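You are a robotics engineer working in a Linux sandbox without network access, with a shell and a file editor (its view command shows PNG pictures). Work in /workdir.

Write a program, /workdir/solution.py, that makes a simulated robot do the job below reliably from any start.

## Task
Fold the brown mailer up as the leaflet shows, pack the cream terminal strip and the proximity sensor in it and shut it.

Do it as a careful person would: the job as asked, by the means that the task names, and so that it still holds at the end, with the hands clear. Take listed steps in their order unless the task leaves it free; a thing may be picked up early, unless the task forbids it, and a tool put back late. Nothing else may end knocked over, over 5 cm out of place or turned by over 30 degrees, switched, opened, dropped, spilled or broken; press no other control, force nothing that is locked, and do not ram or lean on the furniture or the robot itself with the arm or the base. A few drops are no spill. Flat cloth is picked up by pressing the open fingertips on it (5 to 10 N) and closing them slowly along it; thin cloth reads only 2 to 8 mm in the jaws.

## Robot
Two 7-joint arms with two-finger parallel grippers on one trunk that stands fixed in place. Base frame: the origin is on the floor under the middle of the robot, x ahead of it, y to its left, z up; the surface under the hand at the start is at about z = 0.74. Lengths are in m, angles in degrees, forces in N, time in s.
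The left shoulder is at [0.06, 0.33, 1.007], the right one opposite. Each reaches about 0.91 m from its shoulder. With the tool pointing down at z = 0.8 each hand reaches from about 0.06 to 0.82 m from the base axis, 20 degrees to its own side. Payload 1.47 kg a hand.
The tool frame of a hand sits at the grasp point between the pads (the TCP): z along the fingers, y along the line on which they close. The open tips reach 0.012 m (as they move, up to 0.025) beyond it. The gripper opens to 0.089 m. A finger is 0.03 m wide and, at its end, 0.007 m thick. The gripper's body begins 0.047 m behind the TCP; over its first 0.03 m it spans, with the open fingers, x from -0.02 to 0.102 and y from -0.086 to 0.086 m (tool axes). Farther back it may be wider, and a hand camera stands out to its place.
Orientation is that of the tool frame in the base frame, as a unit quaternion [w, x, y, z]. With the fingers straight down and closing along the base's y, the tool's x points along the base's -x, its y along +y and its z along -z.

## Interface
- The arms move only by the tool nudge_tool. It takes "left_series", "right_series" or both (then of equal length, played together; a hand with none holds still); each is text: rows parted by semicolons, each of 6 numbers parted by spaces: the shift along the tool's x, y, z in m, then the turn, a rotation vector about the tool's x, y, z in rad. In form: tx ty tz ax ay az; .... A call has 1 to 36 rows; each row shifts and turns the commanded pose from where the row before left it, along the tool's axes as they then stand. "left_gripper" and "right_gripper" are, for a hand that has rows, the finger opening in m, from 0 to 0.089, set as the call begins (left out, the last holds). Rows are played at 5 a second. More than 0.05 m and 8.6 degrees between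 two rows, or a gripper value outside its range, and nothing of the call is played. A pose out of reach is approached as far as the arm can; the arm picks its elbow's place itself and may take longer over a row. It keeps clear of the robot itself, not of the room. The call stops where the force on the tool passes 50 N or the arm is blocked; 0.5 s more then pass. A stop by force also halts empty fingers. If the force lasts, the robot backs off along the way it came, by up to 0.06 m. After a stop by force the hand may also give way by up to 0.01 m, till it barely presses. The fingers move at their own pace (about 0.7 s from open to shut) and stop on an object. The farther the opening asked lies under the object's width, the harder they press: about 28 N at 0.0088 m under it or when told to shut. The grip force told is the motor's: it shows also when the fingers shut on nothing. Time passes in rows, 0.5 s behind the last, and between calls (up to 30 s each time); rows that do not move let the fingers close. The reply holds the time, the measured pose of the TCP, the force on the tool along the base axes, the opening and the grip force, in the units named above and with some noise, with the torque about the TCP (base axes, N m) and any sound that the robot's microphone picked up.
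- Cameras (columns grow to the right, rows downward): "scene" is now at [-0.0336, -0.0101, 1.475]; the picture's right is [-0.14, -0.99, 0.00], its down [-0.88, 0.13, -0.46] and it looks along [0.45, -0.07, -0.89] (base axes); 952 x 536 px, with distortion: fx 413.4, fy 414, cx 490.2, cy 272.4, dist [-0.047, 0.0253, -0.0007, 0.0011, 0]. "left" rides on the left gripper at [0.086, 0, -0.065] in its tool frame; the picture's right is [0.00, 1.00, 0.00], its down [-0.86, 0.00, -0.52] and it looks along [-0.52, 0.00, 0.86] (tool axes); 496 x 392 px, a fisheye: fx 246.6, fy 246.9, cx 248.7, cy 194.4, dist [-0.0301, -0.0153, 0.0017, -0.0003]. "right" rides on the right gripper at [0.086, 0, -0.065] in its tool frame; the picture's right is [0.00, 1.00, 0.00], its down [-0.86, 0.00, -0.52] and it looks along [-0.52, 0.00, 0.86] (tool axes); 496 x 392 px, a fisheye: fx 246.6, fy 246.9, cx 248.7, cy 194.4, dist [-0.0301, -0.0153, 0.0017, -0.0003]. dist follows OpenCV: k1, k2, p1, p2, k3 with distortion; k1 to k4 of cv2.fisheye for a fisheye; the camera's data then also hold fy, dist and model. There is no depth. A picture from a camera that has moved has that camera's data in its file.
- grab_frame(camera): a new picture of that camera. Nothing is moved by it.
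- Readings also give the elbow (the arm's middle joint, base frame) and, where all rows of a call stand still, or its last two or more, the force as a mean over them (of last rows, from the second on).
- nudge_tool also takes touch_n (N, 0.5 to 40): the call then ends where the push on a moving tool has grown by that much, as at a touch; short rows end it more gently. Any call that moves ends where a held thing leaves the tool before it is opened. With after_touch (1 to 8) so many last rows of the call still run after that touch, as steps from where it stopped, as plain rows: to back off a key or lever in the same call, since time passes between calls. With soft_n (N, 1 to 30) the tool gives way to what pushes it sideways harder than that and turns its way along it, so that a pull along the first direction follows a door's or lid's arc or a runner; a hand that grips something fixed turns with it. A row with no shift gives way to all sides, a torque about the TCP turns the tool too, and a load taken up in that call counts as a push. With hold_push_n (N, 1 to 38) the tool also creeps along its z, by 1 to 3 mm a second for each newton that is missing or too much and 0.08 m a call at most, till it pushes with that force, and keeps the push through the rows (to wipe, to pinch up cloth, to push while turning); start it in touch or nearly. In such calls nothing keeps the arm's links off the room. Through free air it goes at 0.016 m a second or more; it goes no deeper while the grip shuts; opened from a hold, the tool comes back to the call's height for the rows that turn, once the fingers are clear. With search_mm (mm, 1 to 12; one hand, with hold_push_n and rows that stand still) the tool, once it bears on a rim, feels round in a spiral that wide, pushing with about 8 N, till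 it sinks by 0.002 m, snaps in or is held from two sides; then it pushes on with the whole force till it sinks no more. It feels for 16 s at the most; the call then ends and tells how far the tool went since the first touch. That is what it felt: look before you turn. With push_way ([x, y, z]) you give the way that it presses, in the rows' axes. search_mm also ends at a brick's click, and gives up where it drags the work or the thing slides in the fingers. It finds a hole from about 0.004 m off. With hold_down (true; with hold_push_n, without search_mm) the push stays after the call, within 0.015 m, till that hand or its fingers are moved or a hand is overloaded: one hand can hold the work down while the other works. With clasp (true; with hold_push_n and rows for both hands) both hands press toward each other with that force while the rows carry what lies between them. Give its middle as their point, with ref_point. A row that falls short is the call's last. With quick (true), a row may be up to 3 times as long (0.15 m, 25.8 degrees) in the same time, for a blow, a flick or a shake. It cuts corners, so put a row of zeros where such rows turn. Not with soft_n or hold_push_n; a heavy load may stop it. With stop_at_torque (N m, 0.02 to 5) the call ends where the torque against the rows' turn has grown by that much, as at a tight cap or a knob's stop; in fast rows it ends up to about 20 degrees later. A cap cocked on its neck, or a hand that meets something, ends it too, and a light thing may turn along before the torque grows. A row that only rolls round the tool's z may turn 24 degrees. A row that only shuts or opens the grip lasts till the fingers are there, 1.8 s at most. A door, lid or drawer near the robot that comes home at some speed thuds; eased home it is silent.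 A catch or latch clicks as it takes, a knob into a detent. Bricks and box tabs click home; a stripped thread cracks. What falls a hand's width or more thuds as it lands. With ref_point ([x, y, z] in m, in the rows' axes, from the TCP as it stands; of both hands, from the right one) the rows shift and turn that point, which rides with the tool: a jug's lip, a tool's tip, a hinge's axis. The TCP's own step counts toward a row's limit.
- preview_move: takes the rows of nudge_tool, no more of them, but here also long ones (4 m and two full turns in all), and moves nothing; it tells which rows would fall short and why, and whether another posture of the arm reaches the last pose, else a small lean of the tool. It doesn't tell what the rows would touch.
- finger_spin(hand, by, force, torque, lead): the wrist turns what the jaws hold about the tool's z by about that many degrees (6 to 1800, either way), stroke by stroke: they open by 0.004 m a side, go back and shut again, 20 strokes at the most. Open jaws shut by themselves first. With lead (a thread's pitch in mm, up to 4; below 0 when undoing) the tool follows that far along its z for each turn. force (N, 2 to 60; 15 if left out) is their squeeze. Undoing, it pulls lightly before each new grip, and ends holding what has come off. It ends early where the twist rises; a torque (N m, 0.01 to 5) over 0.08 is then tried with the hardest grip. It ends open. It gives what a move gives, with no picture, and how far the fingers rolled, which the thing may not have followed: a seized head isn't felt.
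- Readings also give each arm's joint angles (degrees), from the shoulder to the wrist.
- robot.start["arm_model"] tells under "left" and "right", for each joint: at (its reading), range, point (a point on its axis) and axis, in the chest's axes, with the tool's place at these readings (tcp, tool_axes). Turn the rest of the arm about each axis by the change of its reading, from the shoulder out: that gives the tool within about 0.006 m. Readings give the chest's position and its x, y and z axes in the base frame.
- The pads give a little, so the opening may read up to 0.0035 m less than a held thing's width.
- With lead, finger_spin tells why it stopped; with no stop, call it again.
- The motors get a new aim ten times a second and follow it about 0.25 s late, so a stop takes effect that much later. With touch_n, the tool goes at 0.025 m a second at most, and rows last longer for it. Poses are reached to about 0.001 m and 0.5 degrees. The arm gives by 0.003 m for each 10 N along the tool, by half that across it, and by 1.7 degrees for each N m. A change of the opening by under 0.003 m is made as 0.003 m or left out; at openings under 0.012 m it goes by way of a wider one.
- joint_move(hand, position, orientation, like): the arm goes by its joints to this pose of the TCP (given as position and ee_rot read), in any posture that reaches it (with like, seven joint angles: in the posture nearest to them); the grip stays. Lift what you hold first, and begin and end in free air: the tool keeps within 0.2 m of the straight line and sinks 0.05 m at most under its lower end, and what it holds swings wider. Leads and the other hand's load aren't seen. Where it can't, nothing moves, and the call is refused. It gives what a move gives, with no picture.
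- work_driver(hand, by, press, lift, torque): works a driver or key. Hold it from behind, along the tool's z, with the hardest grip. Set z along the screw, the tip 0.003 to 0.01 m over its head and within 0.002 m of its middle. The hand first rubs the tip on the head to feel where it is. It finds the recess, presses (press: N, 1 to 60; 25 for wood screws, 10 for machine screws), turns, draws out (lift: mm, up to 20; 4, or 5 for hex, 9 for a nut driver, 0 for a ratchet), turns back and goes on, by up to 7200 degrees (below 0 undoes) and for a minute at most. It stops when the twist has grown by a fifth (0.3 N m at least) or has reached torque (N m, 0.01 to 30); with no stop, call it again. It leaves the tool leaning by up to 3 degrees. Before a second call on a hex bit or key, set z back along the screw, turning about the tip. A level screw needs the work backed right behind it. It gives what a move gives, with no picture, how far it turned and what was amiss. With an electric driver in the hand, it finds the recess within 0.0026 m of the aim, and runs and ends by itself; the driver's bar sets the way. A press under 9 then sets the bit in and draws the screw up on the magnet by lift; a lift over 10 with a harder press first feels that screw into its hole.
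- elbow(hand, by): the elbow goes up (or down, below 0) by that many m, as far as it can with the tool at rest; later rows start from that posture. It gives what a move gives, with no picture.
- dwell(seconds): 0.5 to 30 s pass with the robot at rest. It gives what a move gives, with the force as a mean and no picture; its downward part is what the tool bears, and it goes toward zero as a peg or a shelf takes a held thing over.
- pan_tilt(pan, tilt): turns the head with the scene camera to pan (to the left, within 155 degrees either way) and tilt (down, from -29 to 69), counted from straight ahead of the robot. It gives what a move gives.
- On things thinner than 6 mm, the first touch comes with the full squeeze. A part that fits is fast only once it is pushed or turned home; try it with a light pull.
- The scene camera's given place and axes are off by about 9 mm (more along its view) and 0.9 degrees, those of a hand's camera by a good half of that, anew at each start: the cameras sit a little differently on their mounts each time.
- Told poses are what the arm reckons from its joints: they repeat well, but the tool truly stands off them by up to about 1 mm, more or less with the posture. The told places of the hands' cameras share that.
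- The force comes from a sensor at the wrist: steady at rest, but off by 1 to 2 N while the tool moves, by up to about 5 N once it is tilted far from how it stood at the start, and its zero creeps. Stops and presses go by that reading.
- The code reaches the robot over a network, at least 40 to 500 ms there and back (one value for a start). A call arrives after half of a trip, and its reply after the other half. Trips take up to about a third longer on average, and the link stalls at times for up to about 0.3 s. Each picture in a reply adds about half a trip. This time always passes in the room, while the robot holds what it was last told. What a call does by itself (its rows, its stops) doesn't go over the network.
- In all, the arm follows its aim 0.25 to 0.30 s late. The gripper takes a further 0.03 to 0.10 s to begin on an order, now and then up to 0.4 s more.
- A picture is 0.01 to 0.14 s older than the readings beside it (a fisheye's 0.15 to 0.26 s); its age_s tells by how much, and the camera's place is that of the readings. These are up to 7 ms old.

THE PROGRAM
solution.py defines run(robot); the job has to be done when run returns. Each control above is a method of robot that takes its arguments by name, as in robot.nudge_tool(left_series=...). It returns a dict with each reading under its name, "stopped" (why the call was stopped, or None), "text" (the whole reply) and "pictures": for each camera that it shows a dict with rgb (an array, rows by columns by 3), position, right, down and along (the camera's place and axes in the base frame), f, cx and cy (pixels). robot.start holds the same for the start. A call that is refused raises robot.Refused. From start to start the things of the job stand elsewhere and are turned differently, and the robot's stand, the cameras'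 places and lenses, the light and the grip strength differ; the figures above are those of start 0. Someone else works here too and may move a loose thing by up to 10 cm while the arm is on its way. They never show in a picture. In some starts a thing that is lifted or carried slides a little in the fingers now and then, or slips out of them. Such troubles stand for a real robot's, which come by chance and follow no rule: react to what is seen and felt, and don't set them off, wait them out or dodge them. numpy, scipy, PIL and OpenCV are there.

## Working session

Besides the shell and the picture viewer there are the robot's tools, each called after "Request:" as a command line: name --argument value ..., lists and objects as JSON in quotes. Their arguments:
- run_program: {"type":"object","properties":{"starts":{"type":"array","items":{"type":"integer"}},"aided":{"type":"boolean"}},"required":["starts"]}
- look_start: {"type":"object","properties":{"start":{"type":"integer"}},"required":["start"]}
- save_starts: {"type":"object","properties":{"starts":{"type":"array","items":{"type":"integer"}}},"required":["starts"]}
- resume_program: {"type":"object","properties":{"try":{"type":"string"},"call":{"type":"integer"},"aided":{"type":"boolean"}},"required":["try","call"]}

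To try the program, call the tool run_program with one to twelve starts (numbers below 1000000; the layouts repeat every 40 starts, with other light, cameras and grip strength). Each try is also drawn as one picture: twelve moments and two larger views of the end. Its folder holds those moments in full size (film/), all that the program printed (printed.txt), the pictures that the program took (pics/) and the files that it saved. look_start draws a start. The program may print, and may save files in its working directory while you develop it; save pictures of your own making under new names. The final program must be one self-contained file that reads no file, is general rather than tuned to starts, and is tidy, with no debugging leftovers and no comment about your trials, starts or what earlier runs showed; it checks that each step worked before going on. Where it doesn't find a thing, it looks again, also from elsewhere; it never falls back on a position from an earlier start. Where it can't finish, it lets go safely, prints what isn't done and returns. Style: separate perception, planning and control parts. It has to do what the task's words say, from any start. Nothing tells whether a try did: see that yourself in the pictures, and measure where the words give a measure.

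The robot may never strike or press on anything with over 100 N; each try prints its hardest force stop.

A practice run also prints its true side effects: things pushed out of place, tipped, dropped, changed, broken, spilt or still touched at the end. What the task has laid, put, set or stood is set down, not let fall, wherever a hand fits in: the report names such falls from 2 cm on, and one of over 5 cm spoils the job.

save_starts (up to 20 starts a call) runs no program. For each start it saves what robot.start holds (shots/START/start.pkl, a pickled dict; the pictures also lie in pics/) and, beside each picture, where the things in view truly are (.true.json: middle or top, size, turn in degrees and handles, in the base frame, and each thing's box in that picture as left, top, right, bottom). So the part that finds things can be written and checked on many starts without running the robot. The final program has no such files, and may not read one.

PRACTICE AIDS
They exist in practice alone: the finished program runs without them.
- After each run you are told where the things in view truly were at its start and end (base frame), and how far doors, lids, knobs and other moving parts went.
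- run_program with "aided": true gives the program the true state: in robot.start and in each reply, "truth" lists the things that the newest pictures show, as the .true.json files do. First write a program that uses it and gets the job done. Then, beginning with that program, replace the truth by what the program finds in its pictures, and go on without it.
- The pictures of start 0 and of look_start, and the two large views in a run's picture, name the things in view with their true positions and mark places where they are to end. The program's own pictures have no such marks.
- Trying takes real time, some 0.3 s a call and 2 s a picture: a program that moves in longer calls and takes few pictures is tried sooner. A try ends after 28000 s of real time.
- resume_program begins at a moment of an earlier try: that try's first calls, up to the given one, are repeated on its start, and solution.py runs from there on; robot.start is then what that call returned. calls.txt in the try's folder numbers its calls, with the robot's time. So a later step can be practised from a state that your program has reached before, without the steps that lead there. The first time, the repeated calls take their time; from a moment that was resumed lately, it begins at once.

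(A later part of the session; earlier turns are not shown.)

View /tmp/v.png

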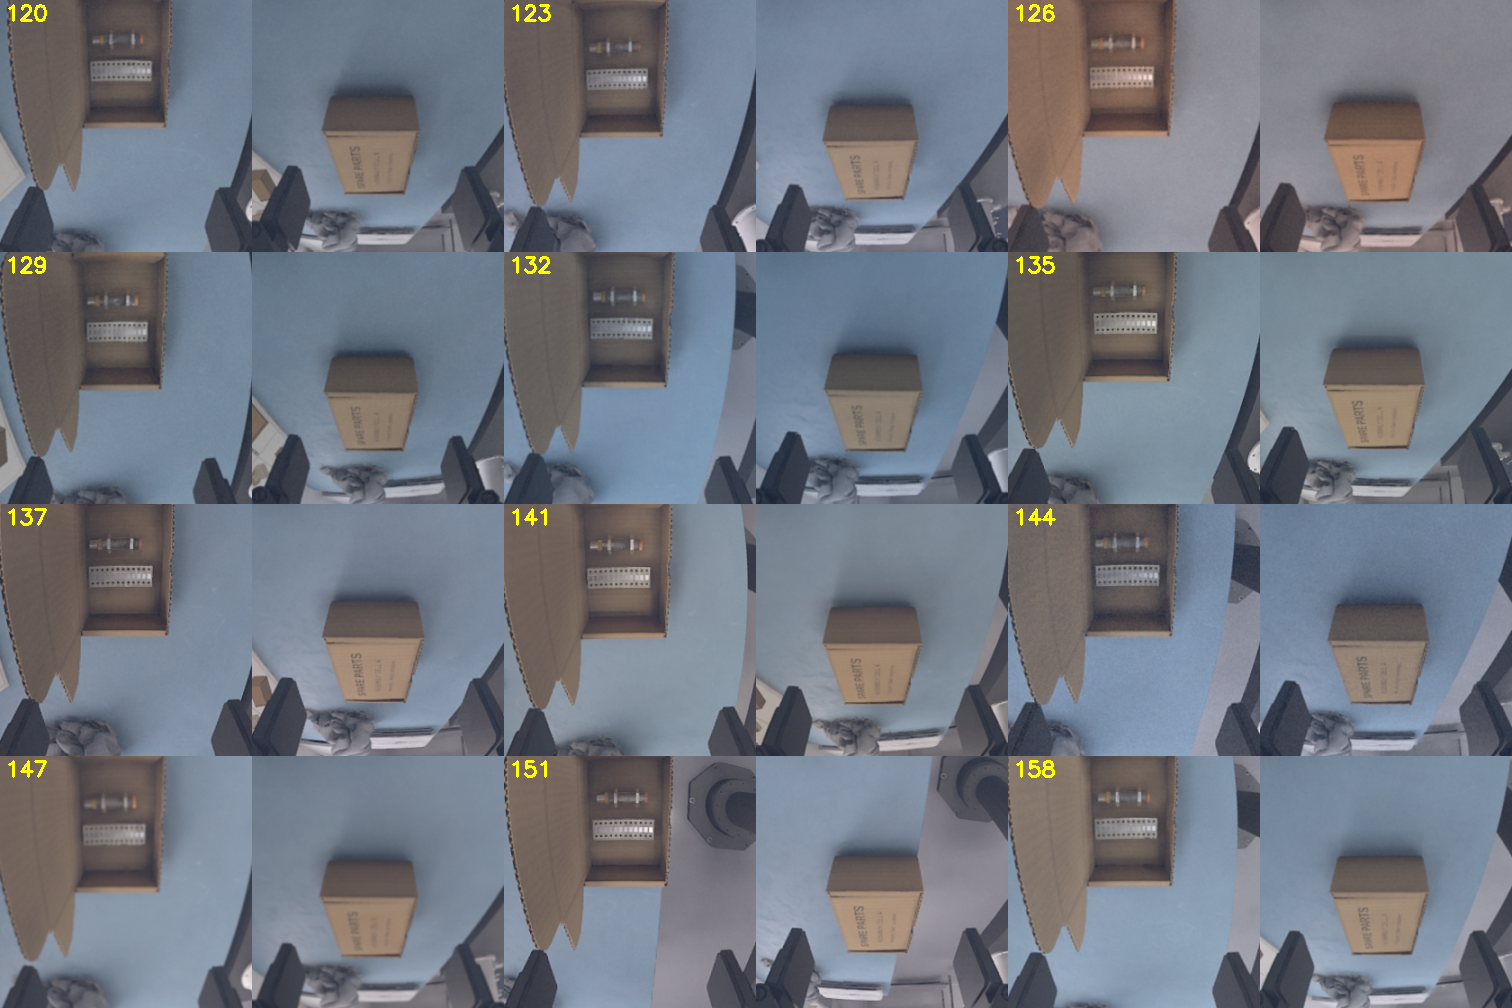

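View /workdir/runs/057_start158/film.png

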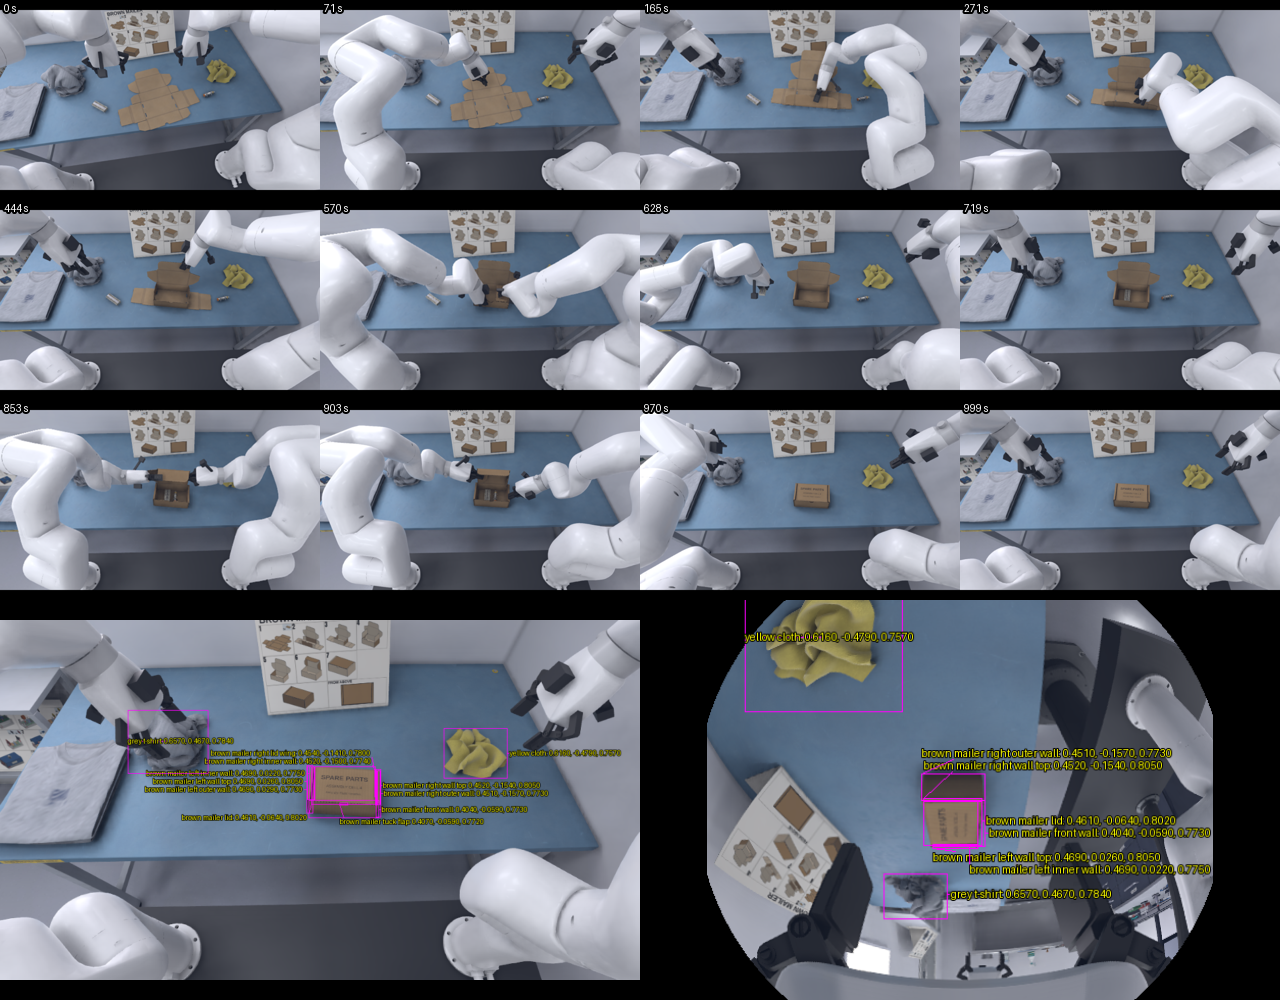

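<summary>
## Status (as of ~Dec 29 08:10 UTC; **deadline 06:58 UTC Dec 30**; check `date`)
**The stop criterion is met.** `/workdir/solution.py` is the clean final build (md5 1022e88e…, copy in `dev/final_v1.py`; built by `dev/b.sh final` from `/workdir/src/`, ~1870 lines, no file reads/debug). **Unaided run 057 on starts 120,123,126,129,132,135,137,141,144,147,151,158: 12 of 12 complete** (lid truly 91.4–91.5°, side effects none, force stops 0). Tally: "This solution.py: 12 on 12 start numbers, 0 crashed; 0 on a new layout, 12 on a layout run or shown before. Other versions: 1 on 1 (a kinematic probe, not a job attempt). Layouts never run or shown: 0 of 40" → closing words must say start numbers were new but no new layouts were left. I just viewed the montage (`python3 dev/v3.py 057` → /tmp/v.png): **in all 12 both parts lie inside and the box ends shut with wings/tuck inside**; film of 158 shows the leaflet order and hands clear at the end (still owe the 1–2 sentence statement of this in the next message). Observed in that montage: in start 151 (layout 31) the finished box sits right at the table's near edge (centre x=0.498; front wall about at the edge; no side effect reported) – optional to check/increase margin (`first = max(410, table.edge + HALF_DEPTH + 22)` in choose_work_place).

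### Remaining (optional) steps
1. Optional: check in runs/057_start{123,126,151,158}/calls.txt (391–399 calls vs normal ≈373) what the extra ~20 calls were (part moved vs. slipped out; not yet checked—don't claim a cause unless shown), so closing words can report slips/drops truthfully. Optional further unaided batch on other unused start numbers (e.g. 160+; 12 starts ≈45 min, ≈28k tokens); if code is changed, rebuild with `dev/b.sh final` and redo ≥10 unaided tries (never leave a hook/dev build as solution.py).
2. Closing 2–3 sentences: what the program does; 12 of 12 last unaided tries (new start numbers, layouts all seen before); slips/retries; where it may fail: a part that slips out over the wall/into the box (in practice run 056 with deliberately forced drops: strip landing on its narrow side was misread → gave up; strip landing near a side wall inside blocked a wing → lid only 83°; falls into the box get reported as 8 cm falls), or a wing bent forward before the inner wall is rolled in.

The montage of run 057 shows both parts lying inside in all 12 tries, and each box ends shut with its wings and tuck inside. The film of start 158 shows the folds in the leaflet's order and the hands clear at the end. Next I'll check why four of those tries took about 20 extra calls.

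```bash
cd /workdir; md5sum solution.py dev/final_v1.py; wc -l solution.py; ls runs | grep '^057'; for s in 120 123 126 151 158; do echo "== $s"; wc -l runs/057_start$s/calls.txt; cat runs/057_start$s/printed.txt | head -20; done
```

```text
1022e88e15e7f1243f2a1b7e2b3e0d7d  solution.py
1022e88e15e7f1243f2a1b7e2b3e0d7d  dev/final_v1.py
1870 solution.py
057_start120
057_start123
057_start126
057_start129
057_start132
057_start135
057_start137
057_start141
057_start144
057_start147
057_start151
057_start158
== 120
372 runs/057_start120/calls.txt
The mailer is folded, packed and shut.
== 123
399 runs/057_start123/calls.txt
The mailer is folded, packed and shut.
== 126
391 runs/057_start126/calls.txt
The mailer is folded, packed and shut.
== 151
397 runs/057_start151/calls.txt
The mailer is folded, packed and shut.
== 158
395 runs/057_start158/calls.txt
The mailer is folded, packed and shut.
```

```bash
cd /workdir; ls src dev; wc -l src/*; head -c 1500 runs/057_start120/calls.txt
```

```text
dev:
b.sh
c
cam.py
drop.py
dry.py
e.py
ed.py
final_v1.py
geo.py
hook.py
k1.py
k2.py
lib0.py
lib1.py
lib2.py
mk.sh
p1.py
p2.py
p3.py
p4.py
p5.py
p6.py
s1.py
s2.py
s3.py
s4.py
s5.py
survey.py
sweep.py
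t1.py
t2.py
t3.py
t4.py
v1.py
v2.py
v3.py

src:
a_geometry.py
b_mailer.py
c_perception.py
d_ways.py
e_postures.py
f_control.py
g_job.py
  108 src/a_geometry.py
  104 src/b_mailer.py
  329 src/c_perception.py
  361 src/d_ways.py
  200 src/e_postures.py
  132 src/f_control.py
  636 src/g_job.py
 1870 total
1 0.8 s nudge_tool
2 2.5 s nudge_tool
3 3.7 s nudge_tool
4 5.6 s nudge_tool
5 6.8 s pan_tilt
6 6.9 s grab_frame
7 8.4 s nudge_tool
8 9.3 s nudge_tool
9 9.4 s grab_frame
10 11.0 s joint_move
11 12.0 s nudge_tool
12 15.1 s nudge_tool
13 16.2 s dwell
14 16.3 s grab_frame
15 20.0 s nudge_tool
16 21.1 s dwell
17 21.3 s grab_frame
18 24.2 s nudge_tool
19 25.3 s dwell
20 25.4 s grab_frame
21 28.1 s nudge_tool
22 29.6 s joint_move
23 30.7 s nudge_tool
24 33.1 s nudge_tool
25 34.2 s dwell
26 34.4 s grab_frame
27 37.3 s nudge_tool
28 38.4 s dwell
29 38.5 s grab_frame
30 41.5 s nudge_tool
31 42.6 s dwell
32 42.7 s grab_frame
33 45.3 s nudge_tool
34 45.4 s grab_frame
35 76.6 s joint_move
36 78.2 s nudge_tool
37 81.1 s nudge_tool
38 81.2 s grab_frame
39 83.0 s nudge_tool
40 85.2 s nudge_tool
41 86.8 s nudge_tool
42 87.0 s grab_frame
43 90.3 s joint_move
44 91.8 s joint_move
45 93.1 s nudge_tool
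46 98.9 s nudge_tool
47 100.1 s dwell
48 102.0 s nudge_tool
49 104.8 s nudge_tool
50 106.5 s nudge_tool
51 109.1 s nudge_tool
52 111.8 s nudge_tool
53 114.4 s nudge_tool
54 117.1 s nudge_tool
55 119.3 s nudge_tool
56 120.7 s nudge_tool
57 127.7 s nudge_tool
58 129.3 s nudge_tool
59 131.0 s nudge_tool
60 143.6 s dwell
61 147.3 s nudge_tool
62 148.7 s nudge_tool
63 151.4 s nudge_tool
64 155.4 s nudge_tool
65 158.9 s nudge_tool
66 162.4 s nudge_tool
67 175.0 s dwell
68 178.6 s nudge_tool
69 180.1 s nudge_tool
70 181.3 s nudge_tool
71 184.8 s nudge_tool
72 185.6 s nudge_tool
73 185.8 s grab_frame
74 18
```

```bash
cd /workdir; cat src/g_job.py
```

```text
# ======================================================================================
# The job
# ======================================================================================

TRIES = 3
SET_TIME = 12
WORST_COST = 40
SHUT = 87


def holds_card(opening):
    return CARD - 1.6 < opening < CARD + 2.5


def holds_doubled_card(opening):
    return 2 * CARD - 1 < opening < 2 * CARD + 6


def holds(part, opening):
    return part.height - 7 < opening < part.width + 4


class Job:
    """The steps of the leaflet, each checked before the next begins."""

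    def __init__(self, robot):
        self.rig, self.sight, self.planner = Rig(robot), Sight(), Planner(robot.start)
        self.mailer = self.table = self.holder = self.carrier = None
        self.loose, self.packed = (), {}

    # ---- Looking

    def look(self, camera):
        if camera != "scene":
            self.rig.wait(0.5)
        return self.sight.view(camera, self.rig.picture(camera))

    def find_mailer(self, hands=()):
        """Looks where the mailer is now and how far its loose creases are bent; gives how far it has moved."""
        sight, before = self.sight, self.mailer
        views = [self.look(camera) for camera in ("scene", *(NAME[side] for side in hands))]
        mailer = sight.fit(views, before, creases=self.loose)
        if sight.agreement(views[0], mailer) < 0.85:
            rough = sight.search(views[0], sight.search(views[0], before, range(-48, 49, 6)), range(-6, 7, 3))
            anew = sight.fit(views, rough, creases=self.loose)
            mailer = max(mailer, anew, key=lambda guess: sight.agreement(views[0], guess))
        if sight.agreement(views[0], mailer) < 0.6:
            raise Failed("the mailer is not seen in the shape that it should have")
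        self.mailer = mailer
        distance, angle = gap(before.frame, mailer.frame)
        return distance + 2 * angle

    def expect(self, folds):
        self.mailer = self.mailer.folded(folds)

    # ---- Going out and coming home

    def options(self, side, ways, frame, others=None, beside=None):
        """A hand's options; beside are the ways of the other hand, if that is to work while this one holds."""
        joints, other = self.rig.joints(side), self.rig.joints(-side)
        options = self.planner.options(side, ways, frame, joints, {None: other, **(others or {})})
        return self.planner.making_room(side, options, beside, frame, other) if beside else options

    def swing(self, side, joints):
        """Changes an arm's posture, in stages so short that the tool strays little."""
        start = self.rig.joints(side)
        poses, postures, _ = self.planner.stages(side, start, joints[None], 1 + int(abs(joints - start)[:6].max() / 70))
        for pose, posture in zip(poses[1:], postures[1:]):
            self.rig.swing(side, pose, posture)

    def set_out(self, side, ways, opening, frame=None, **planning):
        """Chooses a way and swings the arm, at home, into the posture for it."""
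        frame = self.mailer.frame if frame is None else frame
        trouble = "no posture suits its way"
        for option in self.options(side, ways, frame, **planning)[:4]:
            if option.cost < WORST_COST:
                try:
                    self.swing(side, option.at_home)
                except Failed as failure:
                    trouble = failure
                    continue
                self.rig.grip(side, opening)
                return Trip(self.rig, side, option.way, frame)
        raise Failed(f"the {NAME[side]} hand cannot set out: {trouble}")

    def go_home(self, side):
        self.rig.settle(side)
        self.rig.move(side, [self.planner.home(side, self.rig.pose(side)[:3, :3])], step=40, turn_step=8)

    def stand_by(self):
        """Sends both hands home, to either side of where the mailer is now."""
        self.planner.middle = self.mailer.y
        for side in NAME:
            self.go_home(side)

    def let_go(self, trip, opening=None):
        if opening:
            trip.grip(opening)
        self.rig.settle(trip.side)
        trip.go("leave")
        self.go_home(trip.side)

    def better_hand(self, working, holding):
        """The hand that had better work while the other holds; both kinds of ways are made for a given side."""
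        frame = self.mailer.frame
        return min(NAME, key=lambda side: least_cost(self.options(-side, holding(-side), frame, beside=working(side))))

    def approach(self, side, make_ways, opening, beside):
        """Brings a hand up to the loose mailer, and starts afresh if that has been moved meanwhile."""
        for _ in range(TRIES):
            trip = self.set_out(side, make_ways(), opening, beside=beside())
            self.rig.move(side, trip.poses("approach")[:1], step=35)
            if self.find_mailer() < 12:
                trip.frame = self.mailer.frame
                trip.go("approach")
                return trip
            self.go_home(side)
            self.find_mailer()
        raise Failed("the mailer does not lie still")

    def hold_down(self, side, make_ways, force, leeway, beside):
        for _ in range(TRIES):
            trip = self.approach(side, make_ways, 0, beside)
            height = trip.touch("touch", 3)
            if height is not None and height < 11:
                self.rig.press_down(side, force)
                if self.find_mailer() < leeway:
                    return trip
            self.let_go(trip)
            self.find_mailer()
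        raise Failed(f"the {NAME[side]} hand does not get the mailer under its fingers")

    def pinch(self, side, make_ways, opening, beside):
        for _ in range(TRIES):
            trip = self.approach(side, make_ways, opening, beside)
            if holds_card(trip.grip(0)):
                trip.go("set", step=10, turn_step=3)
                return trip
            self.let_go(trip, opening)
            self.find_mailer()
        raise Failed(f"the {NAME[side]} hand does not get the card between its fingers")

    def pinch_front(self, side, beside):
        trip = self.pinch(side, lambda: ways_to_pinch_front(side, self.mailer.folds["front"]), 36, beside)
        self.expect({"front": 89.5})
        self.find_mailer()
        return trip

    # ---- The steps

    def survey(self):
        """Finds the blank and, from several sides, how the cameras sit."""
        rig, sight = self.rig, self.sight
        for side in NAME:
            pose = rig.pose(side)
            rig.move(side, [shifted(pose, (0, 0, max(0, TABLE_Z + 300 - pose[2, 3])))], FULL_OPENING)
            self.go_home(side)
        for pan, tilt in ((0, 58), (-25, 55), (25, 55), (0, 40)):
            rig.call("pan_tilt", pan=pan, tilt=tilt)
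            view = self.look("scene")
            self.mailer = sight.fit([view], sight.search(view, Mailer(450, 0, 0), range(-75, 76, 3)), 30)
            if sight.agreement(view, self.mailer) > 0.6:
                break
        else:
            raise Failed("the blank is not found")
        self.planner.room = sight.survey_table(view, self.mailer).ends
        self.stand_by()

        for _ in range(TRIES):
            views, middle = [self.look("scene")], pose_of((min(self.mailer.x + 20, 520), self.mailer.y, TABLE_Z))
            for side in NAME:
                trip = self.set_out(side, ways_to_survey(side), FULL_OPENING, middle)
                for leg in trip.way:
                    trip.go(leg, step=45, turn_step=8)
                    views.append(self.look(NAME[side]))
                self.go_home(side)
            views.append(self.look("scene"))
            mailer = sight.fit(views, self.mailer, 30, calibrate=True, reaches=(24, 12, 6, 3, 2))
            if min(sight.agreement(view, mailer) for view in views) > 0.85:
                self.mailer, self.table = mailer, sight.survey_table(views[-1], mailer)
                return
            sight.mounts = Sight().mounts
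            self.find_mailer()
        raise Failed("the pictures of the blank do not agree")

    def lift_front_edge(self, trip):
        """Rubs the front edge up with one fingertip, which presses toward the held back crease."""
        rig, side = self.rig, trip.side
        trip.go("approach", grip=LIFT_OPENING)
        rig.wait(0.5)
        zero = rig.force(side)
        height = trip.touch("touch", 2)
        if height is None or height > 12:
            return False
        frame, trip.frame = trip.frame, shifted(trip.frame, (0, 0, height - 2 * CARD))

        def rub(poses, tilt, force):
            way = frame[:3, :3] @ ry(tilt) @ (1, 0, 0)
            rig.push(side, poses, max(1, force - zero @ way), way)

        for _ in range(TRIES):
            trip.go("seat", step=4)
            seated = rig.pose(side)[2, 3]
            rub([rig.aims[side]] * 5, 0, 5.5)
            rides_up = rig.pose(side)[2, 3] > seated + 0.5
            if not rides_up:
                break
            rig.settle(side)
            trip.frame = shifted(trip.frame, (0, 0, -0.6))
        for low, high in zip(LIFT_ANGLES, LIFT_ANGLES[1:]):
            rub(trip.poses(f"lift {high}"), (low + high) / 2 + 4, 5)
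        rub(trip.poses("lower"), (LIFT_ANGLES[-1] + LIFT_RETURN) / 2 + 2, 3)
        rig.settle(side)
        trip.go("free")
        trip.frame = frame
        return True

    def raise_front_wall(self):
        rig, goal = self.rig, choose_work_place(self.table, self.mailer)

        def lifts(side):
            return ways_to_lift(side, np.linalg.solve(self.mailer.frame, goal.frame))

        side = self.better_hand(lifts, ways_to_hold_back_wall)
        parked = rig.joints(-side)
        for _ in range(TRIES):
            holder = self.hold_down(-side, lambda: ways_to_hold_back_wall(-side), 25, 6, lambda: lifts(side))
            trip = self.set_out(side, lifts(side), LIFT_OPENING, others={UNHELD: parked})
            if self.lift_front_edge(trip):
                trip.go("scoop", grip=SCOOP_OPENING, step=15)
                trip.go("pinch", step=6, turn_step=3)
                if holds_card(trip.grip(0)):
                    break
                trip.grip(SCOOP_OPENING)
            rig.move(side, [shifted(rig.aims[side], (0, 0, 60))])
            self.go_home(side)
            self.let_go(holder)
            self.find_mailer()
        else:
            raise Failed("the front edge does not come up")
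        rig.wait(SET_TIME)
        trip.go("rock")
        self.let_go(holder)
        trip.go(UNHELD)
        trip.go("drag", step=10, turn_step=3)
        trip.go("bend")
        rig.wait(SET_TIME)
        trip.go("ease")
        self.planner.middle = goal.y
        self.let_go(trip, 30)
        self.go_home(-side)
        self.mailer, self.loose = goal.folded({"front": 85, "back": 40}), ("back",)
        self.find_mailer([side])

    def raise_back_wall(self):
        def bends(side):
            return ways_to_bend_back_wall(side, self.mailer.folds["back"])

        side = self.better_hand(bends, ways_to_hold_outer_wall)
        holder = self.hold_down(-side, lambda: ways_to_hold_outer_wall(-side), 20, 14, lambda: bends(side))
        for _ in range(TRIES):
            trip = self.set_out(side, bends(side), 0)
            trip.go("approach")
            trip.go("raise", step=10)
            trip.go("bend")
            self.rig.wait(SET_TIME)
            trip.go("ease", step=12)
            self.let_go(trip)
            self.expect({"back": 80})
            self.find_mailer([side])
            if self.mailer.folds["back"] > 62:
                self.let_go(holder)
                return
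        raise Failed("the back wall does not stay up")

    def fold_ear(self, trip, wall):
        """Overbends an ear and tells whether it was felt to push back."""
        rig, side = self.rig, trip.side
        rig.move(side, trip.poses(f"bend {wall}")[:1], step=30)
        trip.go(f"bend {wall}", step=12)
        rig.wait(SET_TIME)
        bent = rig.force(side)
        trip.go(f"ease {wall}")
        rig.wait(1)
        return 0.4 < np.linalg.norm(bent - rig.force(side)) < 8

    def fold_ears(self, side):
        """Folds in the two ears on one side while the other hand holds the front wall; gives that hold."""
        holder = self.pinch_front(-side, lambda: ways_to_fold_ears(side, self.mailer.folds))
        walls = ["back", "front"]
        for _ in range(TRIES):
            trip = self.set_out(side, ways_to_fold_ears(side, self.mailer.folds), 0)
            walls = [wall for wall in walls if not self.fold_ear(trip, wall)]
            self.go_home(side)
            self.expect({f"{NAME[side]} {wall} ear": 83 for wall in ("back", "front") if wall not in walls})
            self.find_mailer()
            if not walls:
                return holder
        raise Failed(f"the {NAME[side]} {walls[0]} ear does not fold")

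    def roll_in(self, side, holder):
        """Raises a side wall, rolls its inner wall in and presses it; tells whether its tabs clicked home."""
        rig, level, clicks = self.rig, self.rig.aims[holder.side], self.rig.clicks
        trip = self.set_out(side, ways_to_roll_in(side), 0)

        def tip_mailer(angles):
            pose = np.linalg.solve(trip.frame, level)
            rig.move(holder.side, [trip.frame @ rolled(holder.side, pose, angle) for angle in angles])

        tip_mailer(span(0, TIPPED, 1.5))
        trip.go("approach", step=30)
        trip.go("under", step=10)
        tip_mailer(span(TIPPED, 0, 1.5))
        trip.go("raise", step=8)
        rig.move(side, trip.poses("over")[:1], ROLL_IN[0][0])
        trip.go("over", step=6)
        rig.wait(SET_TIME)
        for (opening, *_), pose in zip(ROLL_IN, trip.poses("roll")):
            rig.move(side, [pose], opening, step=4)
        for _ in range(2 * TRIES):
            trip.grip(18)
            if trip.grip(0) < 3 * CARD + 0.8 or rig.clicks > clicks:
                break
        trip.grip(22)
        rig.move(side, trip.poses("clear")[:1])
        trip.go("clear", grip=0)
        trip.touch("press", 20)
        self.let_go(trip)
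        return rig.clicks > clicks

    def lock_side_wall(self, side, holder):
        name = NAME[side]
        if not any(self.roll_in(side, holder) for _ in range(TRIES)):
            raise Failed(f"the {name} side wall does not click home")
        self.expect({f"{name} outer": 90, f"{name} top": 85, f"{name} inner": 94, "front": 89, "back": 90,
                     f"{name} front ear": 90, f"{name} back ear": 90})

    def fold_sides(self):
        near = LEFT if self.mailer.y >= 0 else RIGHT
        self.let_go(self.fold_ears(-near), 36)
        self.expect({"front": 85})
        former = self.fold_ears(near)
        holder = self.pinch(near, lambda: ways_to_pinch_tuck(near, self.mailer.folds["back"]), 70,
                            lambda: ways_to_roll_in(-near))
        self.let_go(former, 36)
        self.expect({"front": 85, "back": 91})
        self.find_mailer()
        self.lock_side_wall(-near, holder)
        self.let_go(holder, 50)
        self.loose = ("lid",)
        holder = self.pinch_front(-near, lambda: ways_to_roll_in(near))
        self.lock_side_wall(near, holder)
        self.let_go(holder, 36)
        self.find_mailer()

    def overview(self):
        """The head's view, and the tints of the table where neither the mailer nor the arms hide it."""
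        view, arms = self.look("scene"), np.vstack([self.planner.balls(side, self.rig.joints(side)) for side in NAME])
        return view, self.sight.tints_past(view, self.mailer, arms)

    def find_part(self, part, earlier):
        """Looks for a part on the table: with the head, with the hands, at last where the earlier tints have changed."""
        sight, (view, tints) = self.sight, self.overview()
        foot = sight.part_on_table(view, part, self.mailer, WITHIN_REACH)
        for side in (part.side, -part.side):
            if foot is None:
                trip = self.set_out(side, ways_to_scan(side), FULL_OPENING)
                for leg in trip.way:
                    if foot is None:
                        trip.go(leg, step=40)
                        around = Plan.around(self.rig.pose(side)[:, 3], 340, 2.0)
                        foot = sight.part_on_table(self.look(NAME[side]), part, self.mailer, around)
                self.go_home(side)
        if foot is None:
            likely = newly_grey(tints, earlier) * (WITHIN_REACH.points(0)[..., 0] > self.table.edge)
            foot = sight.part_on_table(view, part, self.mailer, WITHIN_REACH, likely)
        if foot is None:
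            raise Failed(f"the {part.name} is not found")
        return foot

    def make_room(self, foot):
        """Slides the mailer away from a part on the table that lies too near it."""
        shift = shift_away_from(np.linalg.solve(self.mailer.frame, foot))
        if shift:
            trip = self.pinch_front(LEFT if shift > 0 else RIGHT, lambda: None)
            trip.frame = trip.frame @ pose_of((0, shift, 0))
            trip.go("set", step=10)
            self.mailer = replace(self.mailer, x=trip.frame[0, 3], y=trip.frame[1, 3])
            self.let_go(trip, 36)
            self.stand_by()
            self.find_mailer()

    def reach_for(self, part, foot):
        """Brings a hand over a part and, if that lies on the table, looks at it again from there.

        On the table it is the hand on the part's side, so that nothing is carried past the lid.
        Gives the trip that the hand is on, or None if the part is no longer near where it was.
        """
        frame, inside = self.mailer.frame, part in self.packed
        sides = NAME if inside else [LEFT if np.linalg.solve(frame, foot)[1, 3] > 0 else RIGHT]
        opening = part.width + (11 if inside else 28)

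        def ways(side, place, foot):
            return ways_to_pack(side, part, np.linalg.solve(frame, foot), opening, place, self.mailer.folds)

        def cost(side, place):
            return least_cost(self.options(side, ways(side, place, foot), frame)) + 8 * (place is None)

        side, place = min(product(sides, (place_for(part, self.packed), None)), key=lambda choice: cost(*choice))
        trip = self.set_out(side, ways(side, place, foot), opening)
        trip.go("hover", step=30)
        if inside:
            return trip
        plan, aim_now = Plan.around(foot[:, 3], 120, 1.0), self.rig.aims[side]
        likely = within(plan.points(0), foot, part.length / 2 + 20, part.width / 2 + 15)
        foot = self.sight.part_on_table(self.look(NAME[side]), part, self.mailer, plan, likely)
        for way in [] if foot is None else ways(side, place, foot):
            if sum(gap(frame @ way["hover"][-1], aim_now)) < 45:
                return Trip(self.rig, side, way, frame)
        self.withdraw(side)
        return None

    def withdraw(self, side):
        """Takes a hand straight up to above the lid, and home."""
        pose = self.rig.pose(side)
        self.rig.settle(side)
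        self.rig.move(side, [shifted(pose, (0, 0, max(0, TABLE_Z + 270 - pose[2, 3])))])
        self.go_home(side)

    def carry(self, part, side, poses):
        """Carries a part through poses and tells whether it is still held."""
        self.rig.play(side, densify(self.rig.aims[side], poses, 14, 6))
        return holds(part, self.rig.opening(side))

    def release(self, side):
        self.rig.grip(side, min(self.rig.opening(side) + 9, FULL_OPENING))
        self.carrier = None

    def lay_in(self, part, trip):
        """Takes a part and sets it down in the mailer; tells whether it got there without being lost.

        A part that sits askew in the jaws, or does not go in, is put aside.
        """
        rig, side = self.rig, trip.side
        over, grasp = trip.poses("take")
        rig.move(side, trip.poses("hover")[-1:])
        rig.touch(side, [over, grasp], 6, step=5)
        if gap(rig.pose(side), grasp)[0] > 8 or not holds(part, trip.grip(0)):
            return False
        self.carrier = side
        if not self.carry(part, side, trip.poses("lift", "bring")):
            return False
        self.find_mailer()
        overhang = self.sight.overhang(self.look(NAME[side]), rig.pose(side) @ np.linalg.inv(grasp_of(part)))
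        offset = 0 if overhang is None else overhang - part.length / 2
        trip.frame = self.mailer.frame
        if "carry" in trip.way and abs(offset) < 18:
            trip.frame = self.mailer.frame @ pose_of((offset, 0, 0))
            if not self.carry(part, side, trip.poses("carry")):
                return False
            height = trip.touch("lower", 3)
            if not holds(part, rig.opening(side)):
                return False
            if height is None or height < 35:
                self.release(side)
                trip.go("leave", step=12)
                return True
            self.carry(part, side, trip.poses("carry"))
        if self.carry(part, side, trip.poses("put aside")[:1]):
            trip.touch("put aside", 3)
        return False

    def look_inside(self, side, parts):
        self.find_mailer()
        self.stand_by()
        self.set_out(side, ways_to_look_inside(side), FULL_OPENING).go("view", step=40)
        self.packed = self.sight.parts_in_mailer(self.look(NAME[side]), parts, self.mailer)
        self.go_home(side)

    def pack_part(self, part, earlier):
        """Packs a part. If it falls into the mailer, or lies in the way there, it is taken up and laid anew."""
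        for _ in range(2 * TRIES):
            self.find_mailer()
            inside = part in self.packed
            if inside:
                foot = self.mailer.frame @ self.packed[part]
            else:
                foot = self.find_part(part, earlier)
                self.make_room(foot)
            trip = self.reach_for(part, foot)
            if trip:
                laid = self.lay_in(part, trip)
                if not laid:
                    self.release(trip.side)
                self.withdraw(trip.side)
                self.look_inside(trip.side, PARTS[:PARTS.index(part) + 1])
                if (laid or inside) and part in self.packed and lies_clear(part, self.packed[part]):
                    return
        raise Failed(f"the {part.name} does not get into the mailer")

    def pack(self):
        _, earlier = self.overview()
        for part in PARTS:
            self.pack_part(part, earlier)

    def fold_wing(self, side):
        """Folds a wing against the lid and keeps it squeezed there."""
        rig = self.rig
        for _ in range(TRIES):
            trip = self.set_out(side, ways_to_fold_wing(side), WING_OPENING)
            rig.move(side, trip.poses("bend")[:1], step=30)
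            trip.go("bend", step=12)
            for (opening, _), pose in zip(WING_SQUEEZE, trip.poses("squeeze")):
                rig.move(side, [pose], opening, step=5)
            if holds_doubled_card(trip.grip(0)):
                self.expect({f"{NAME[side]} wing": 170})
                return trip
            self.let_go(trip, WING_OPENING)
            self.find_mailer()
        raise Failed(f"the {NAME[side]} wing does not fold")

    def hold_wall_top(self, side):
        return self.hold_down(side, lambda: ways_to_hold_wall_top(side), 12, 6, lambda: ways_to_lower_lid(-side))

    def leave_wing(self, trip):
        self.let_go(trip, 24)
        self.expect({f"{NAME[trip.side]} wing": 103})

    def fold_flaps(self):
        """Folds the wings and the tuck; one hand always keeps the mailer in its place."""
        self.find_mailer()
        near = self.better_hand(ways_to_lower_lid, ways_to_hold_wall_top)
        tuck = self.pinch(near, lambda: ways_to_fold_tuck(near, self.mailer.folds), 44, lambda: ways_to_fold_wing(-near))
        self.expect({**UPRIGHT, "lid": 0})
        self.find_mailer()
        first = self.fold_wing(-near)
        tuck.go("bend")
        self.rig.wait(SET_TIME)
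        if not holds_card(self.rig.opening(near)):
            raise Failed("the tuck has slipped from the fingers")
        tuck.go("ease")
        self.let_go(tuck, 30)
        self.expect({"tuck": 70})
        self.find_mailer()
        second = self.fold_wing(near)
        self.leave_wing(first)
        self.holder = self.hold_wall_top(-near)
        self.leave_wing(second)

    def lower_lid(self, side):
        """Lowers the lid with the tuck bent in; an arm that gets stuck on the way begins again on another."""
        for leans in (STRADDLE_LEANS, STRADDLE_LEANS[1:2], STRADDLE_LEANS[::2]):
            self.find_mailer()
            trip = self.set_out(side, ways_to_lower_lid(side, max(0, self.mailer.folds["lid"] - 4), leans), STRADDLE_OPENING)
            trip.go("approach")
            trip.go("bend", step=8)
            with suppress(Failed):
                trip.go("lower", step=8)
                return trip
            trip.grip(STRADDLE_OPENING + 20)
            self.withdraw(side)
            self.expect({"lid": 30})
        raise Failed("the lid does not come down")

    def tuck_in(self, holder):
        """Gets the tuck inside, and the hand that held the mailer takes the lid over. Gives that hand's trip."""
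        rig, side = self.rig, -holder.side
        trip = self.lower_lid(side)
        presser = Trip(rig, -side, ways_to_press_lid(-side)[0], trip.frame)
        rig.settle(-side)
        rig.move(-side, [shifted(rig.aims[-side], (0, 0, 15))])
        presser.go("approach")
        presser.go("take over", step=4)
        self.let_go(trip, STRADDLE_OPENING + 12)
        return presser

    def measure_lid(self):
        """Looks at the lid from both sides and gives how far it is down."""
        self.find_mailer()
        for side in NAME:
            self.set_out(side, ways_to_look_at_lid(side), FULL_OPENING).go("view", step=40)
        for _ in range(2):
            self.find_mailer(NAME)
        for side in NAME:
            self.go_home(side)
        return self.mailer.folds["lid"]

    def shut(self):
        side = self.holder.side
        presser = self.tuck_in(self.holder)
        for force in (10, 16, 22):
            presser.touch("press", force)
            self.rig.wait(SET_TIME)
            self.let_go(presser)
            self.expect({"lid": 86, "tuck": 92, "left wing": 95, "right wing": 95})
            lid = self.measure_lid()
            if lid > SHUT:
                return
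            if lid < TUCKED_IN - 8:
                presser = self.tuck_in(self.hold_wall_top(side))
            else:
                presser = self.set_out(side, ways_to_press_lid(side), 0)
                presser.go("approach")
                presser.go("take over", step=4)
        self.let_go(presser)
        raise Failed("the lid does not stay shut")

    def give_up(self):
        """Sets down what is carried, lets go and takes both hands clear."""
        rig = self.rig
        for side in NAME:
            with suppress(Failed):
                rig.settle(side)
                if side == self.carrier:
                    rig.touch(side, [shifted(rig.aims[side], (0, 0, TABLE_Z + 25 - rig.aims[side][2, 3]))], 3)
                rig.grip(side, min(rig.opening(side) + 20, FULL_OPENING))
                if rig.aims[side][2, 3] < TABLE_Z + 270:
                    rig.move(side, [rig.aims[side] @ pose_of((0, 0, -50))])
                self.withdraw(side)


def run(robot):
    job = Job(robot)
    steps = [("find the blank", job.survey), ("fold the front wall up", job.raise_front_wall),
             ("fold the back wall up", job.raise_back_wall), ("fold the ears and the side walls in", job.fold_sides),
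             ("pack the parts", job.pack), ("fold the wings and the tuck", job.fold_flaps), ("shut the lid", job.shut)]
    for number, (_, step) in enumerate(steps):
        try:
            step()
        except Failed as failure:
            job.give_up()
            print(f"Stopped: {failure}. Not done: {'; '.join(what for what, _ in steps[number:])}.")
            return
    print("The mailer is folded, packed and shut.")
```

```bash
cd /workdir; for s in 123 126 151 158; do echo "== $s"; diff <(awk '{print $4}' runs/057_start120/calls.txt) <(awk '{print $4}' runs/057_start$s/calls.txt) | grep -v '^---' | tr '\n' ' '; echo; done; ls runs/057_start123
```

```text
== 123
44d43 < joint_move 101d99 < joint_move 109a108 > joint_move 127d125 < joint_move 135a134 > joint_move 190c189,195 < joint_move > nudge_tool > nudge_tool > nudge_tool > nudge_tool > nudge_tool > nudge_tool > nudge_tool 231a237,258 > grab_frame > grab_frame > joint_move > nudge_tool > nudge_tool > dwell > grab_frame > nudge_tool > nudge_tool > nudge_tool > nudge_tool > nudge_tool > nudge_tool > grab_frame > nudge_tool > nudge_tool > joint_move > nudge_tool > nudge_tool > dwell > grab_frame > nudge_tool 
== 126
44d43 < joint_move 127d125 < joint_move 191d188 < joint_move 228a226,231 > grab_frame > grab_frame > grab_frame > grab_frame > joint_move > nudge_tool 229a233 > dwell 230a235,248 > nudge_tool > nudge_tool > nudge_tool > nudge_tool > nudge_tool > nudge_tool > nudge_tool > grab_frame > nudge_tool > nudge_tool > joint_move > nudge_tool > nudge_tool > dwell 231a250 > nudge_tool 
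== 151
44d43 < joint_move 101d99 < joint_move 127d124 < joint_move 190c187,192 < joint_move > nudge_tool > nudge_tool > nudge_tool > nudge_tool > nudge_tool > nudge_tool 199a202 > joint_move 228a232,245 > grab_frame > grab_frame > grab_frame > grab_frame > joint_move > nudge_tool > nudge_tool > dwell > grab_frame > nudge_tool > nudge_tool > nudge_tool > nudge_tool > nudge_tool 230a248,253 > nudge_tool > nudge_tool > joint_move > nudge_tool > nudge_tool > dwell 231a255 > nudge_tool 262a287 > joint_move 
== 158
44d43 < joint_move 127d125 < joint_move 191d188 < joint_move 229d225 < nudge_tool 234a231 > joint_move 255a253,276 > joint_move > nudge_tool > nudge_tool > dwell > grab_frame > nudge_tool > grab_frame > grab_frame > joint_move > joint_move > nudge_tool > nudge_tool > dwell > grab_frame > nudge_tool > nudge_tool > nudge_tool > nudge_tool > nudge_tool > nudge_tool > grab_frame > nudge_tool > nudge_tool > joint_move 339a361 > joint_move 354a377 > joint_move 
calls.txt
film
film.png
pics
printed.txt
solution.py
```

In those four tries the extra calls fall in the packing step, where the hand goes out for a part a second time. I'll look at the pictures from those calls to see what happened.

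```bash
cd /workdir; for s in 120 123 126 151 158; do echo "== $s"; sed -n '218,290p' runs/057_start$s/calls.txt | awk '{printf "%s:%s ", $1, substr($4,1,5)}'; echo; ls runs/057_start$s/pics | grep png | tr '\n' ' '; echo; done
```

```text
== 120
218:nudge 219:nudge 220:nudge 221:nudge 222:nudge 223:nudge 224:nudge 225:nudge 226:nudge 227:nudge 228:nudge 229:nudge 230:grab_ 231:grab_ 232:grab_ 233:grab_ 234:joint 235:nudge 236:nudge 237:dwell 238:grab_ 239:nudge 240:nudge 241:nudge 242:nudge 243:grab_ 244:dwell 245:grab_ 246:nudge 247:nudge 248:nudge 249:nudge 250:nudge 251:nudge 252:grab_ 253:nudge 254:nudge 255:joint 256:nudge 257:nudge 258:dwell 259:grab_ 260:nudge 261:grab_ 262:grab_ 263:joint 264:nudge 265:nudge 266:dwell 267:grab_ 268:nudge 269:nudge 270:nudge 271:nudge 272:grab_ 273:dwell 274:grab_ 275:nudge 276:nudge 277:nudge 278:nudge 279:nudge 280:nudge 281:grab_ 282:nudge 283:nudge 284:joint 285:nudge 286:nudge 287:dwell 288:grab_ 289:nudge 290:grab_ 
000_left.png 000_right.png 000_scene.png 007_scene.png 010_scene.png 016_left.png 020_left.png 023_left.png 031_right.png 034_right.png 038_right.png 040_scene.png 045_scene.png 050_scene.png 092_scene.png 094_right.png 099_scene.png 103_scene.png 119_scene.png 121_left.png 129_scene.png 133_scene.png 149_scene.png 157_scene.png 161_scene.png 177_scene.png 181_scene.png 188_scene.png 226_scene.png 230_scene.png 263_scene.png 264_scene.png 265_scene.png 266_scene.png 271_left.png 276_scene.png 278_left.png 285_scene.png 292_left.png 294_scene.png 295_scene.png 300_right.png 305_scene.png 307_right.png 314_scene.png 321_right.png 323_scene.png 328_scene.png 332_scene.png 349_scene.png 364_scene.png 368_scene.png 372_scene.png 389_scene.png 396_scene.png 398_left.png 400_right.png 401_scene.png 403_left.png 405_right.png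 
== 123
218:nudge 219:nudge 220:nudge 221:nudge 222:nudge 223:nudge 224:nudge 225:nudge 226:nudge 227:nudge 228:nudge 229:nudge 230:nudge 231:nudge 232:nudge 233:nudge 234:nudge 235:grab_ 236:grab_ 237:grab_ 238:grab_ 239:joint 240:nudge 241:nudge 242:dwell 243:grab_ 244:nudge 245:nudge 246:nudge 247:nudge 248:nudge 249:nudge 250:grab_ 251:nudge 252:nudge 253:joint 254:nudge 255:nudge 256:dwell 257:grab_ 258:nudge 259:grab_ 260:grab_ 261:joint 262:nudge 263:nudge 264:dwell 265:grab_ 266:nudge 267:nudge 268:nudge 269:nudge 270:grab_ 271:dwell 272:grab_ 273:nudge 274:nudge 275:nudge 276:nudge 277:nudge 278:nudge 279:grab_ 280:nudge 281:nudge 282:joint 283:nudge 284:nudge 285:dwell 286:grab_ 287:nudge 288:grab_ 289:grab_ 290:joint 
000_left.png 000_right.png 000_scene.png 007_scene.png 010_scene.png 016_left.png 020_left.png 024_left.png 031_right.png 035_right.png 039_right.png 042_scene.png 048_scene.png 053_scene.png 094_scene.png 096_left.png 101_scene.png 105_scene.png 121_scene.png 123_left.png 129_scene.png 133_scene.png 151_scene.png 158_scene.png 162_scene.png 179_scene.png 183_scene.png 190_scene.png 234_scene.png 238_scene.png 272_scene.png 273_scene.png 274_scene.png 275_scene.png 280_left.png 287_scene.png 294_left.png 296_scene.png 297_scene.png 302_left.png 307_scene.png 309_left.png 316_scene.png 323_left.png 325_scene.png 326_scene.png 331_right.png 336_scene.png 338_right.png 345_scene.png 352_right.png 354_scene.png 359_scene.png 363_scene.png 380_scene.png 395_scene.png 399_scene.png 403_scene.png 420_scene.png 427_scene.png 429_left.png 431_right.png 432_scene.png 434_left.png 436_right.png 
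== 126
218:nudge 219:nudge 220:nudge 221:nudge 222:nudge 223:nudge 224:nudge 225:nudge 226:grab_ 227:grab_ 228:grab_ 229:grab_ 230:joint 231:nudge 232:nudge 233:dwell 234:grab_ 235:nudge 236:nudge 237:nudge 238:nudge 239:nudge 240:nudge 241:nudge 242:grab_ 243:nudge 244:nudge 245:joint 246:nudge 247:nudge 248:dwell 249:grab_ 250:nudge 251:grab_ 252:grab_ 253:joint 254:nudge 255:nudge 256:dwell 257:grab_ 258:nudge 259:nudge 260:nudge 261:nudge 262:grab_ 263:dwell 264:grab_ 265:nudge 266:nudge 267:nudge 268:nudge 269:nudge 270:nudge 271:grab_ 272:nudge 273:nudge 274:joint 275:nudge 276:nudge 277:dwell 278:grab_ 279:nudge 280:grab_ 281:grab_ 282:joint 283:nudge 284:nudge 285:dwell 286:grab_ 287:nudge 288:nudge 289:nudge 290:nudge 
000_left.png 000_right.png 000_scene.png 007_scene.png 010_scene.png 016_left.png 020_left.png 023_left.png 031_right.png 035_right.png 038_right.png 041_scene.png 047_scene.png 052_scene.png 093_scene.png 095_left.png 100_scene.png 104_scene.png 120_scene.png 122_right.png 130_scene.png 134_scene.png 151_scene.png 158_scene.png 162_scene.png 178_scene.png 182_scene.png 189_scene.png 226_scene.png 230_scene.png 263_scene.png 264_scene.png 265_scene.png 266_scene.png 271_left.png 279_scene.png 286_left.png 288_scene.png 289_scene.png 294_left.png 299_scene.png 301_left.png 308_scene.png 315_left.png 317_scene.png 318_scene.png 323_right.png 328_scene.png 330_right.png 337_scene.png 344_right.png 346_scene.png 351_scene.png 355_scene.png 372_scene.png 387_scene.png 391_scene.png 395_scene.png 412_scene.png 419_scene.png 421_left.png 423_right.png 424_scene.png 426_left.png 428_right.png 
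== 151
218:nudge 219:nudge 220:nudge 221:nudge 222:nudge 223:nudge 224:nudge 225:nudge 226:nudge 227:nudge 228:nudge 229:nudge 230:nudge 231:nudge 232:grab_ 233:grab_ 234:grab_ 235:grab_ 236:joint 237:nudge 238:nudge 239:dwell 240:grab_ 241:nudge 242:nudge 243:nudge 244:nudge 245:nudge 246:nudge 247:grab_ 248:nudge 249:nudge 250:joint 251:nudge 252:nudge 253:dwell 254:grab_ 255:nudge 256:grab_ 257:grab_ 258:joint 259:nudge 260:nudge 261:dwell 262:grab_ 263:nudge 264:nudge 265:nudge 266:nudge 267:grab_ 268:dwell 269:grab_ 270:nudge 271:nudge 272:nudge 273:nudge 274:nudge 275:nudge 276:grab_ 277:nudge 278:nudge 279:joint 280:nudge 281:nudge 282:dwell 283:grab_ 284:nudge 285:grab_ 286:grab_ 287:joint 288:joint 289:nudge 290:nudge 
000_left.png 000_right.png 000_scene.png 007_scene.png 010_scene.png 016_left.png 019_left.png 023_left.png 030_right.png 034_right.png 038_right.png 040_scene.png 045_scene.png 050_scene.png 091_scene.png 093_right.png 098_scene.png 102_scene.png 118_scene.png 120_right.png 127_scene.png 131_scene.png 148_scene.png 155_scene.png 159_scene.png 175_scene.png 179_scene.png 186_scene.png 229_scene.png 233_scene.png 267_scene.png 268_scene.png 269_scene.png 270_scene.png 275_left.png 282_scene.png 289_left.png 291_scene.png 292_scene.png 297_left.png 302_scene.png 304_left.png 311_scene.png 318_left.png 320_scene.png 321_scene.png 327_right.png 332_scene.png 334_right.png 341_scene.png 348_right.png 350_scene.png 355_scene.png 359_scene.png 376_scene.png 391_scene.png 395_scene.png 399_scene.png 416_scene.png 423_scene.png 425_left.png 427_right.png 428_scene.png 430_left.png 432_right.png 
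== 158
218:nudge 219:nudge 220:nudge 221:nudge 222:nudge 223:nudge 224:nudge 225:nudge 226:grab_ 227:grab_ 228:grab_ 229:grab_ 230:joint 231:joint 232:nudge 233:nudge 234:dwell 235:grab_ 236:nudge 237:nudge 238:nudge 239:nudge 240:grab_ 241:dwell 242:grab_ 243:nudge 244:nudge 245:nudge 246:nudge 247:nudge 248:nudge 249:grab_ 250:nudge 251:nudge 252:joint 253:joint 254:nudge 255:nudge 256:dwell 257:grab_ 258:nudge 259:grab_ 260:grab_ 261:joint 262:joint 263:nudge 264:nudge 265:dwell 266:grab_ 267:nudge 268:nudge 269:nudge 270:nudge 271:nudge 272:nudge 273:grab_ 274:nudge 275:nudge 276:joint 277:nudge 278:nudge 279:dwell 280:grab_ 281:nudge 282:grab_ 283:grab_ 284:joint 285:nudge 286:nudge 287:dwell 288:grab_ 289:nudge 290:nudge 
000_left.png 000_right.png 000_scene.png 007_scene.png 010_scene.png 016_left.png 020_left.png 024_left.png 031_right.png 035_right.png 039_right.png 041_scene.png 046_scene.png 051_scene.png 092_scene.png 094_right.png 099_scene.png 103_scene.png 119_scene.png 121_right.png 129_scene.png 133_scene.png 150_scene.png 157_scene.png 161_scene.png 177_scene.png 181_scene.png 188_scene.png 225_scene.png 229_scene.png 262_scene.png 263_scene.png 264_scene.png 265_scene.png 271_left.png 276_scene.png 278_left.png 285_scene.png 293_left.png 295_scene.png 296_scene.png 303_right.png 310_scene.png 317_right.png 319_scene.png 320_scene.png 325_right.png 330_scene.png 332_right.png 339_scene.png 346_right.png 348_scene.png 353_scene.png 357_scene.png 374_scene.png 389_scene.png 393_scene.png 397_scene.png 415_scene.png 423_scene.png 425_left.png 427_right.png 428_scene.png 430_left.png 432_right.png 
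```

```bash
cd /workdir; cat > /tmp/m.py <<'E'
from PIL import Image, ImageDraw
rows={123:['275_scene','280_left','287_scene','302_left'],126:['266_scene','271_left','279_scene','294_left'],151:['270_scene','275_left','282_scene','297_left'],158:['296_scene','303_right','310_scene','325_right']}
W,H=470,330
im=Image.new('RGB',(4*W,4*H))
for r,(s,names) in enumerate(rows.items()):
    for c,n in enumerate(names):
        p=Image.open(f'runs/057_start{s}/pics/{n}.png').convert('RGB')
        if 'scene' in n: p=p.crop((230,60,760,432))
        p=p.resize((W,H)); ImageDraw.Draw(p).text((5,5),f'{s} {n}',fill=(255,0,0))
        im.paste(p,(c*W,r*H))
im.save('/tmp/m.png')
E
python3 /tmp/m.py; sed -n 238,252p runs/057_start123/calls.txt
```

```text
238 678.7 s grab_frame
239 683.5 s joint_move
240 685.2 s nudge_tool
241 688.0 s nudge_tool
242 689.3 s dwell
243 689.7 s grab_frame
244 691.4 s nudge_tool
245 696.9 s nudge_tool
246 698.7 s nudge_tool
247 700.1 s nudge_tool
248 703.4 s nudge_tool
249 705.0 s nudge_tool
250 705.3 s grab_frame
251 706.8 s nudge_tool
252 707.8 s nudge_tool
```

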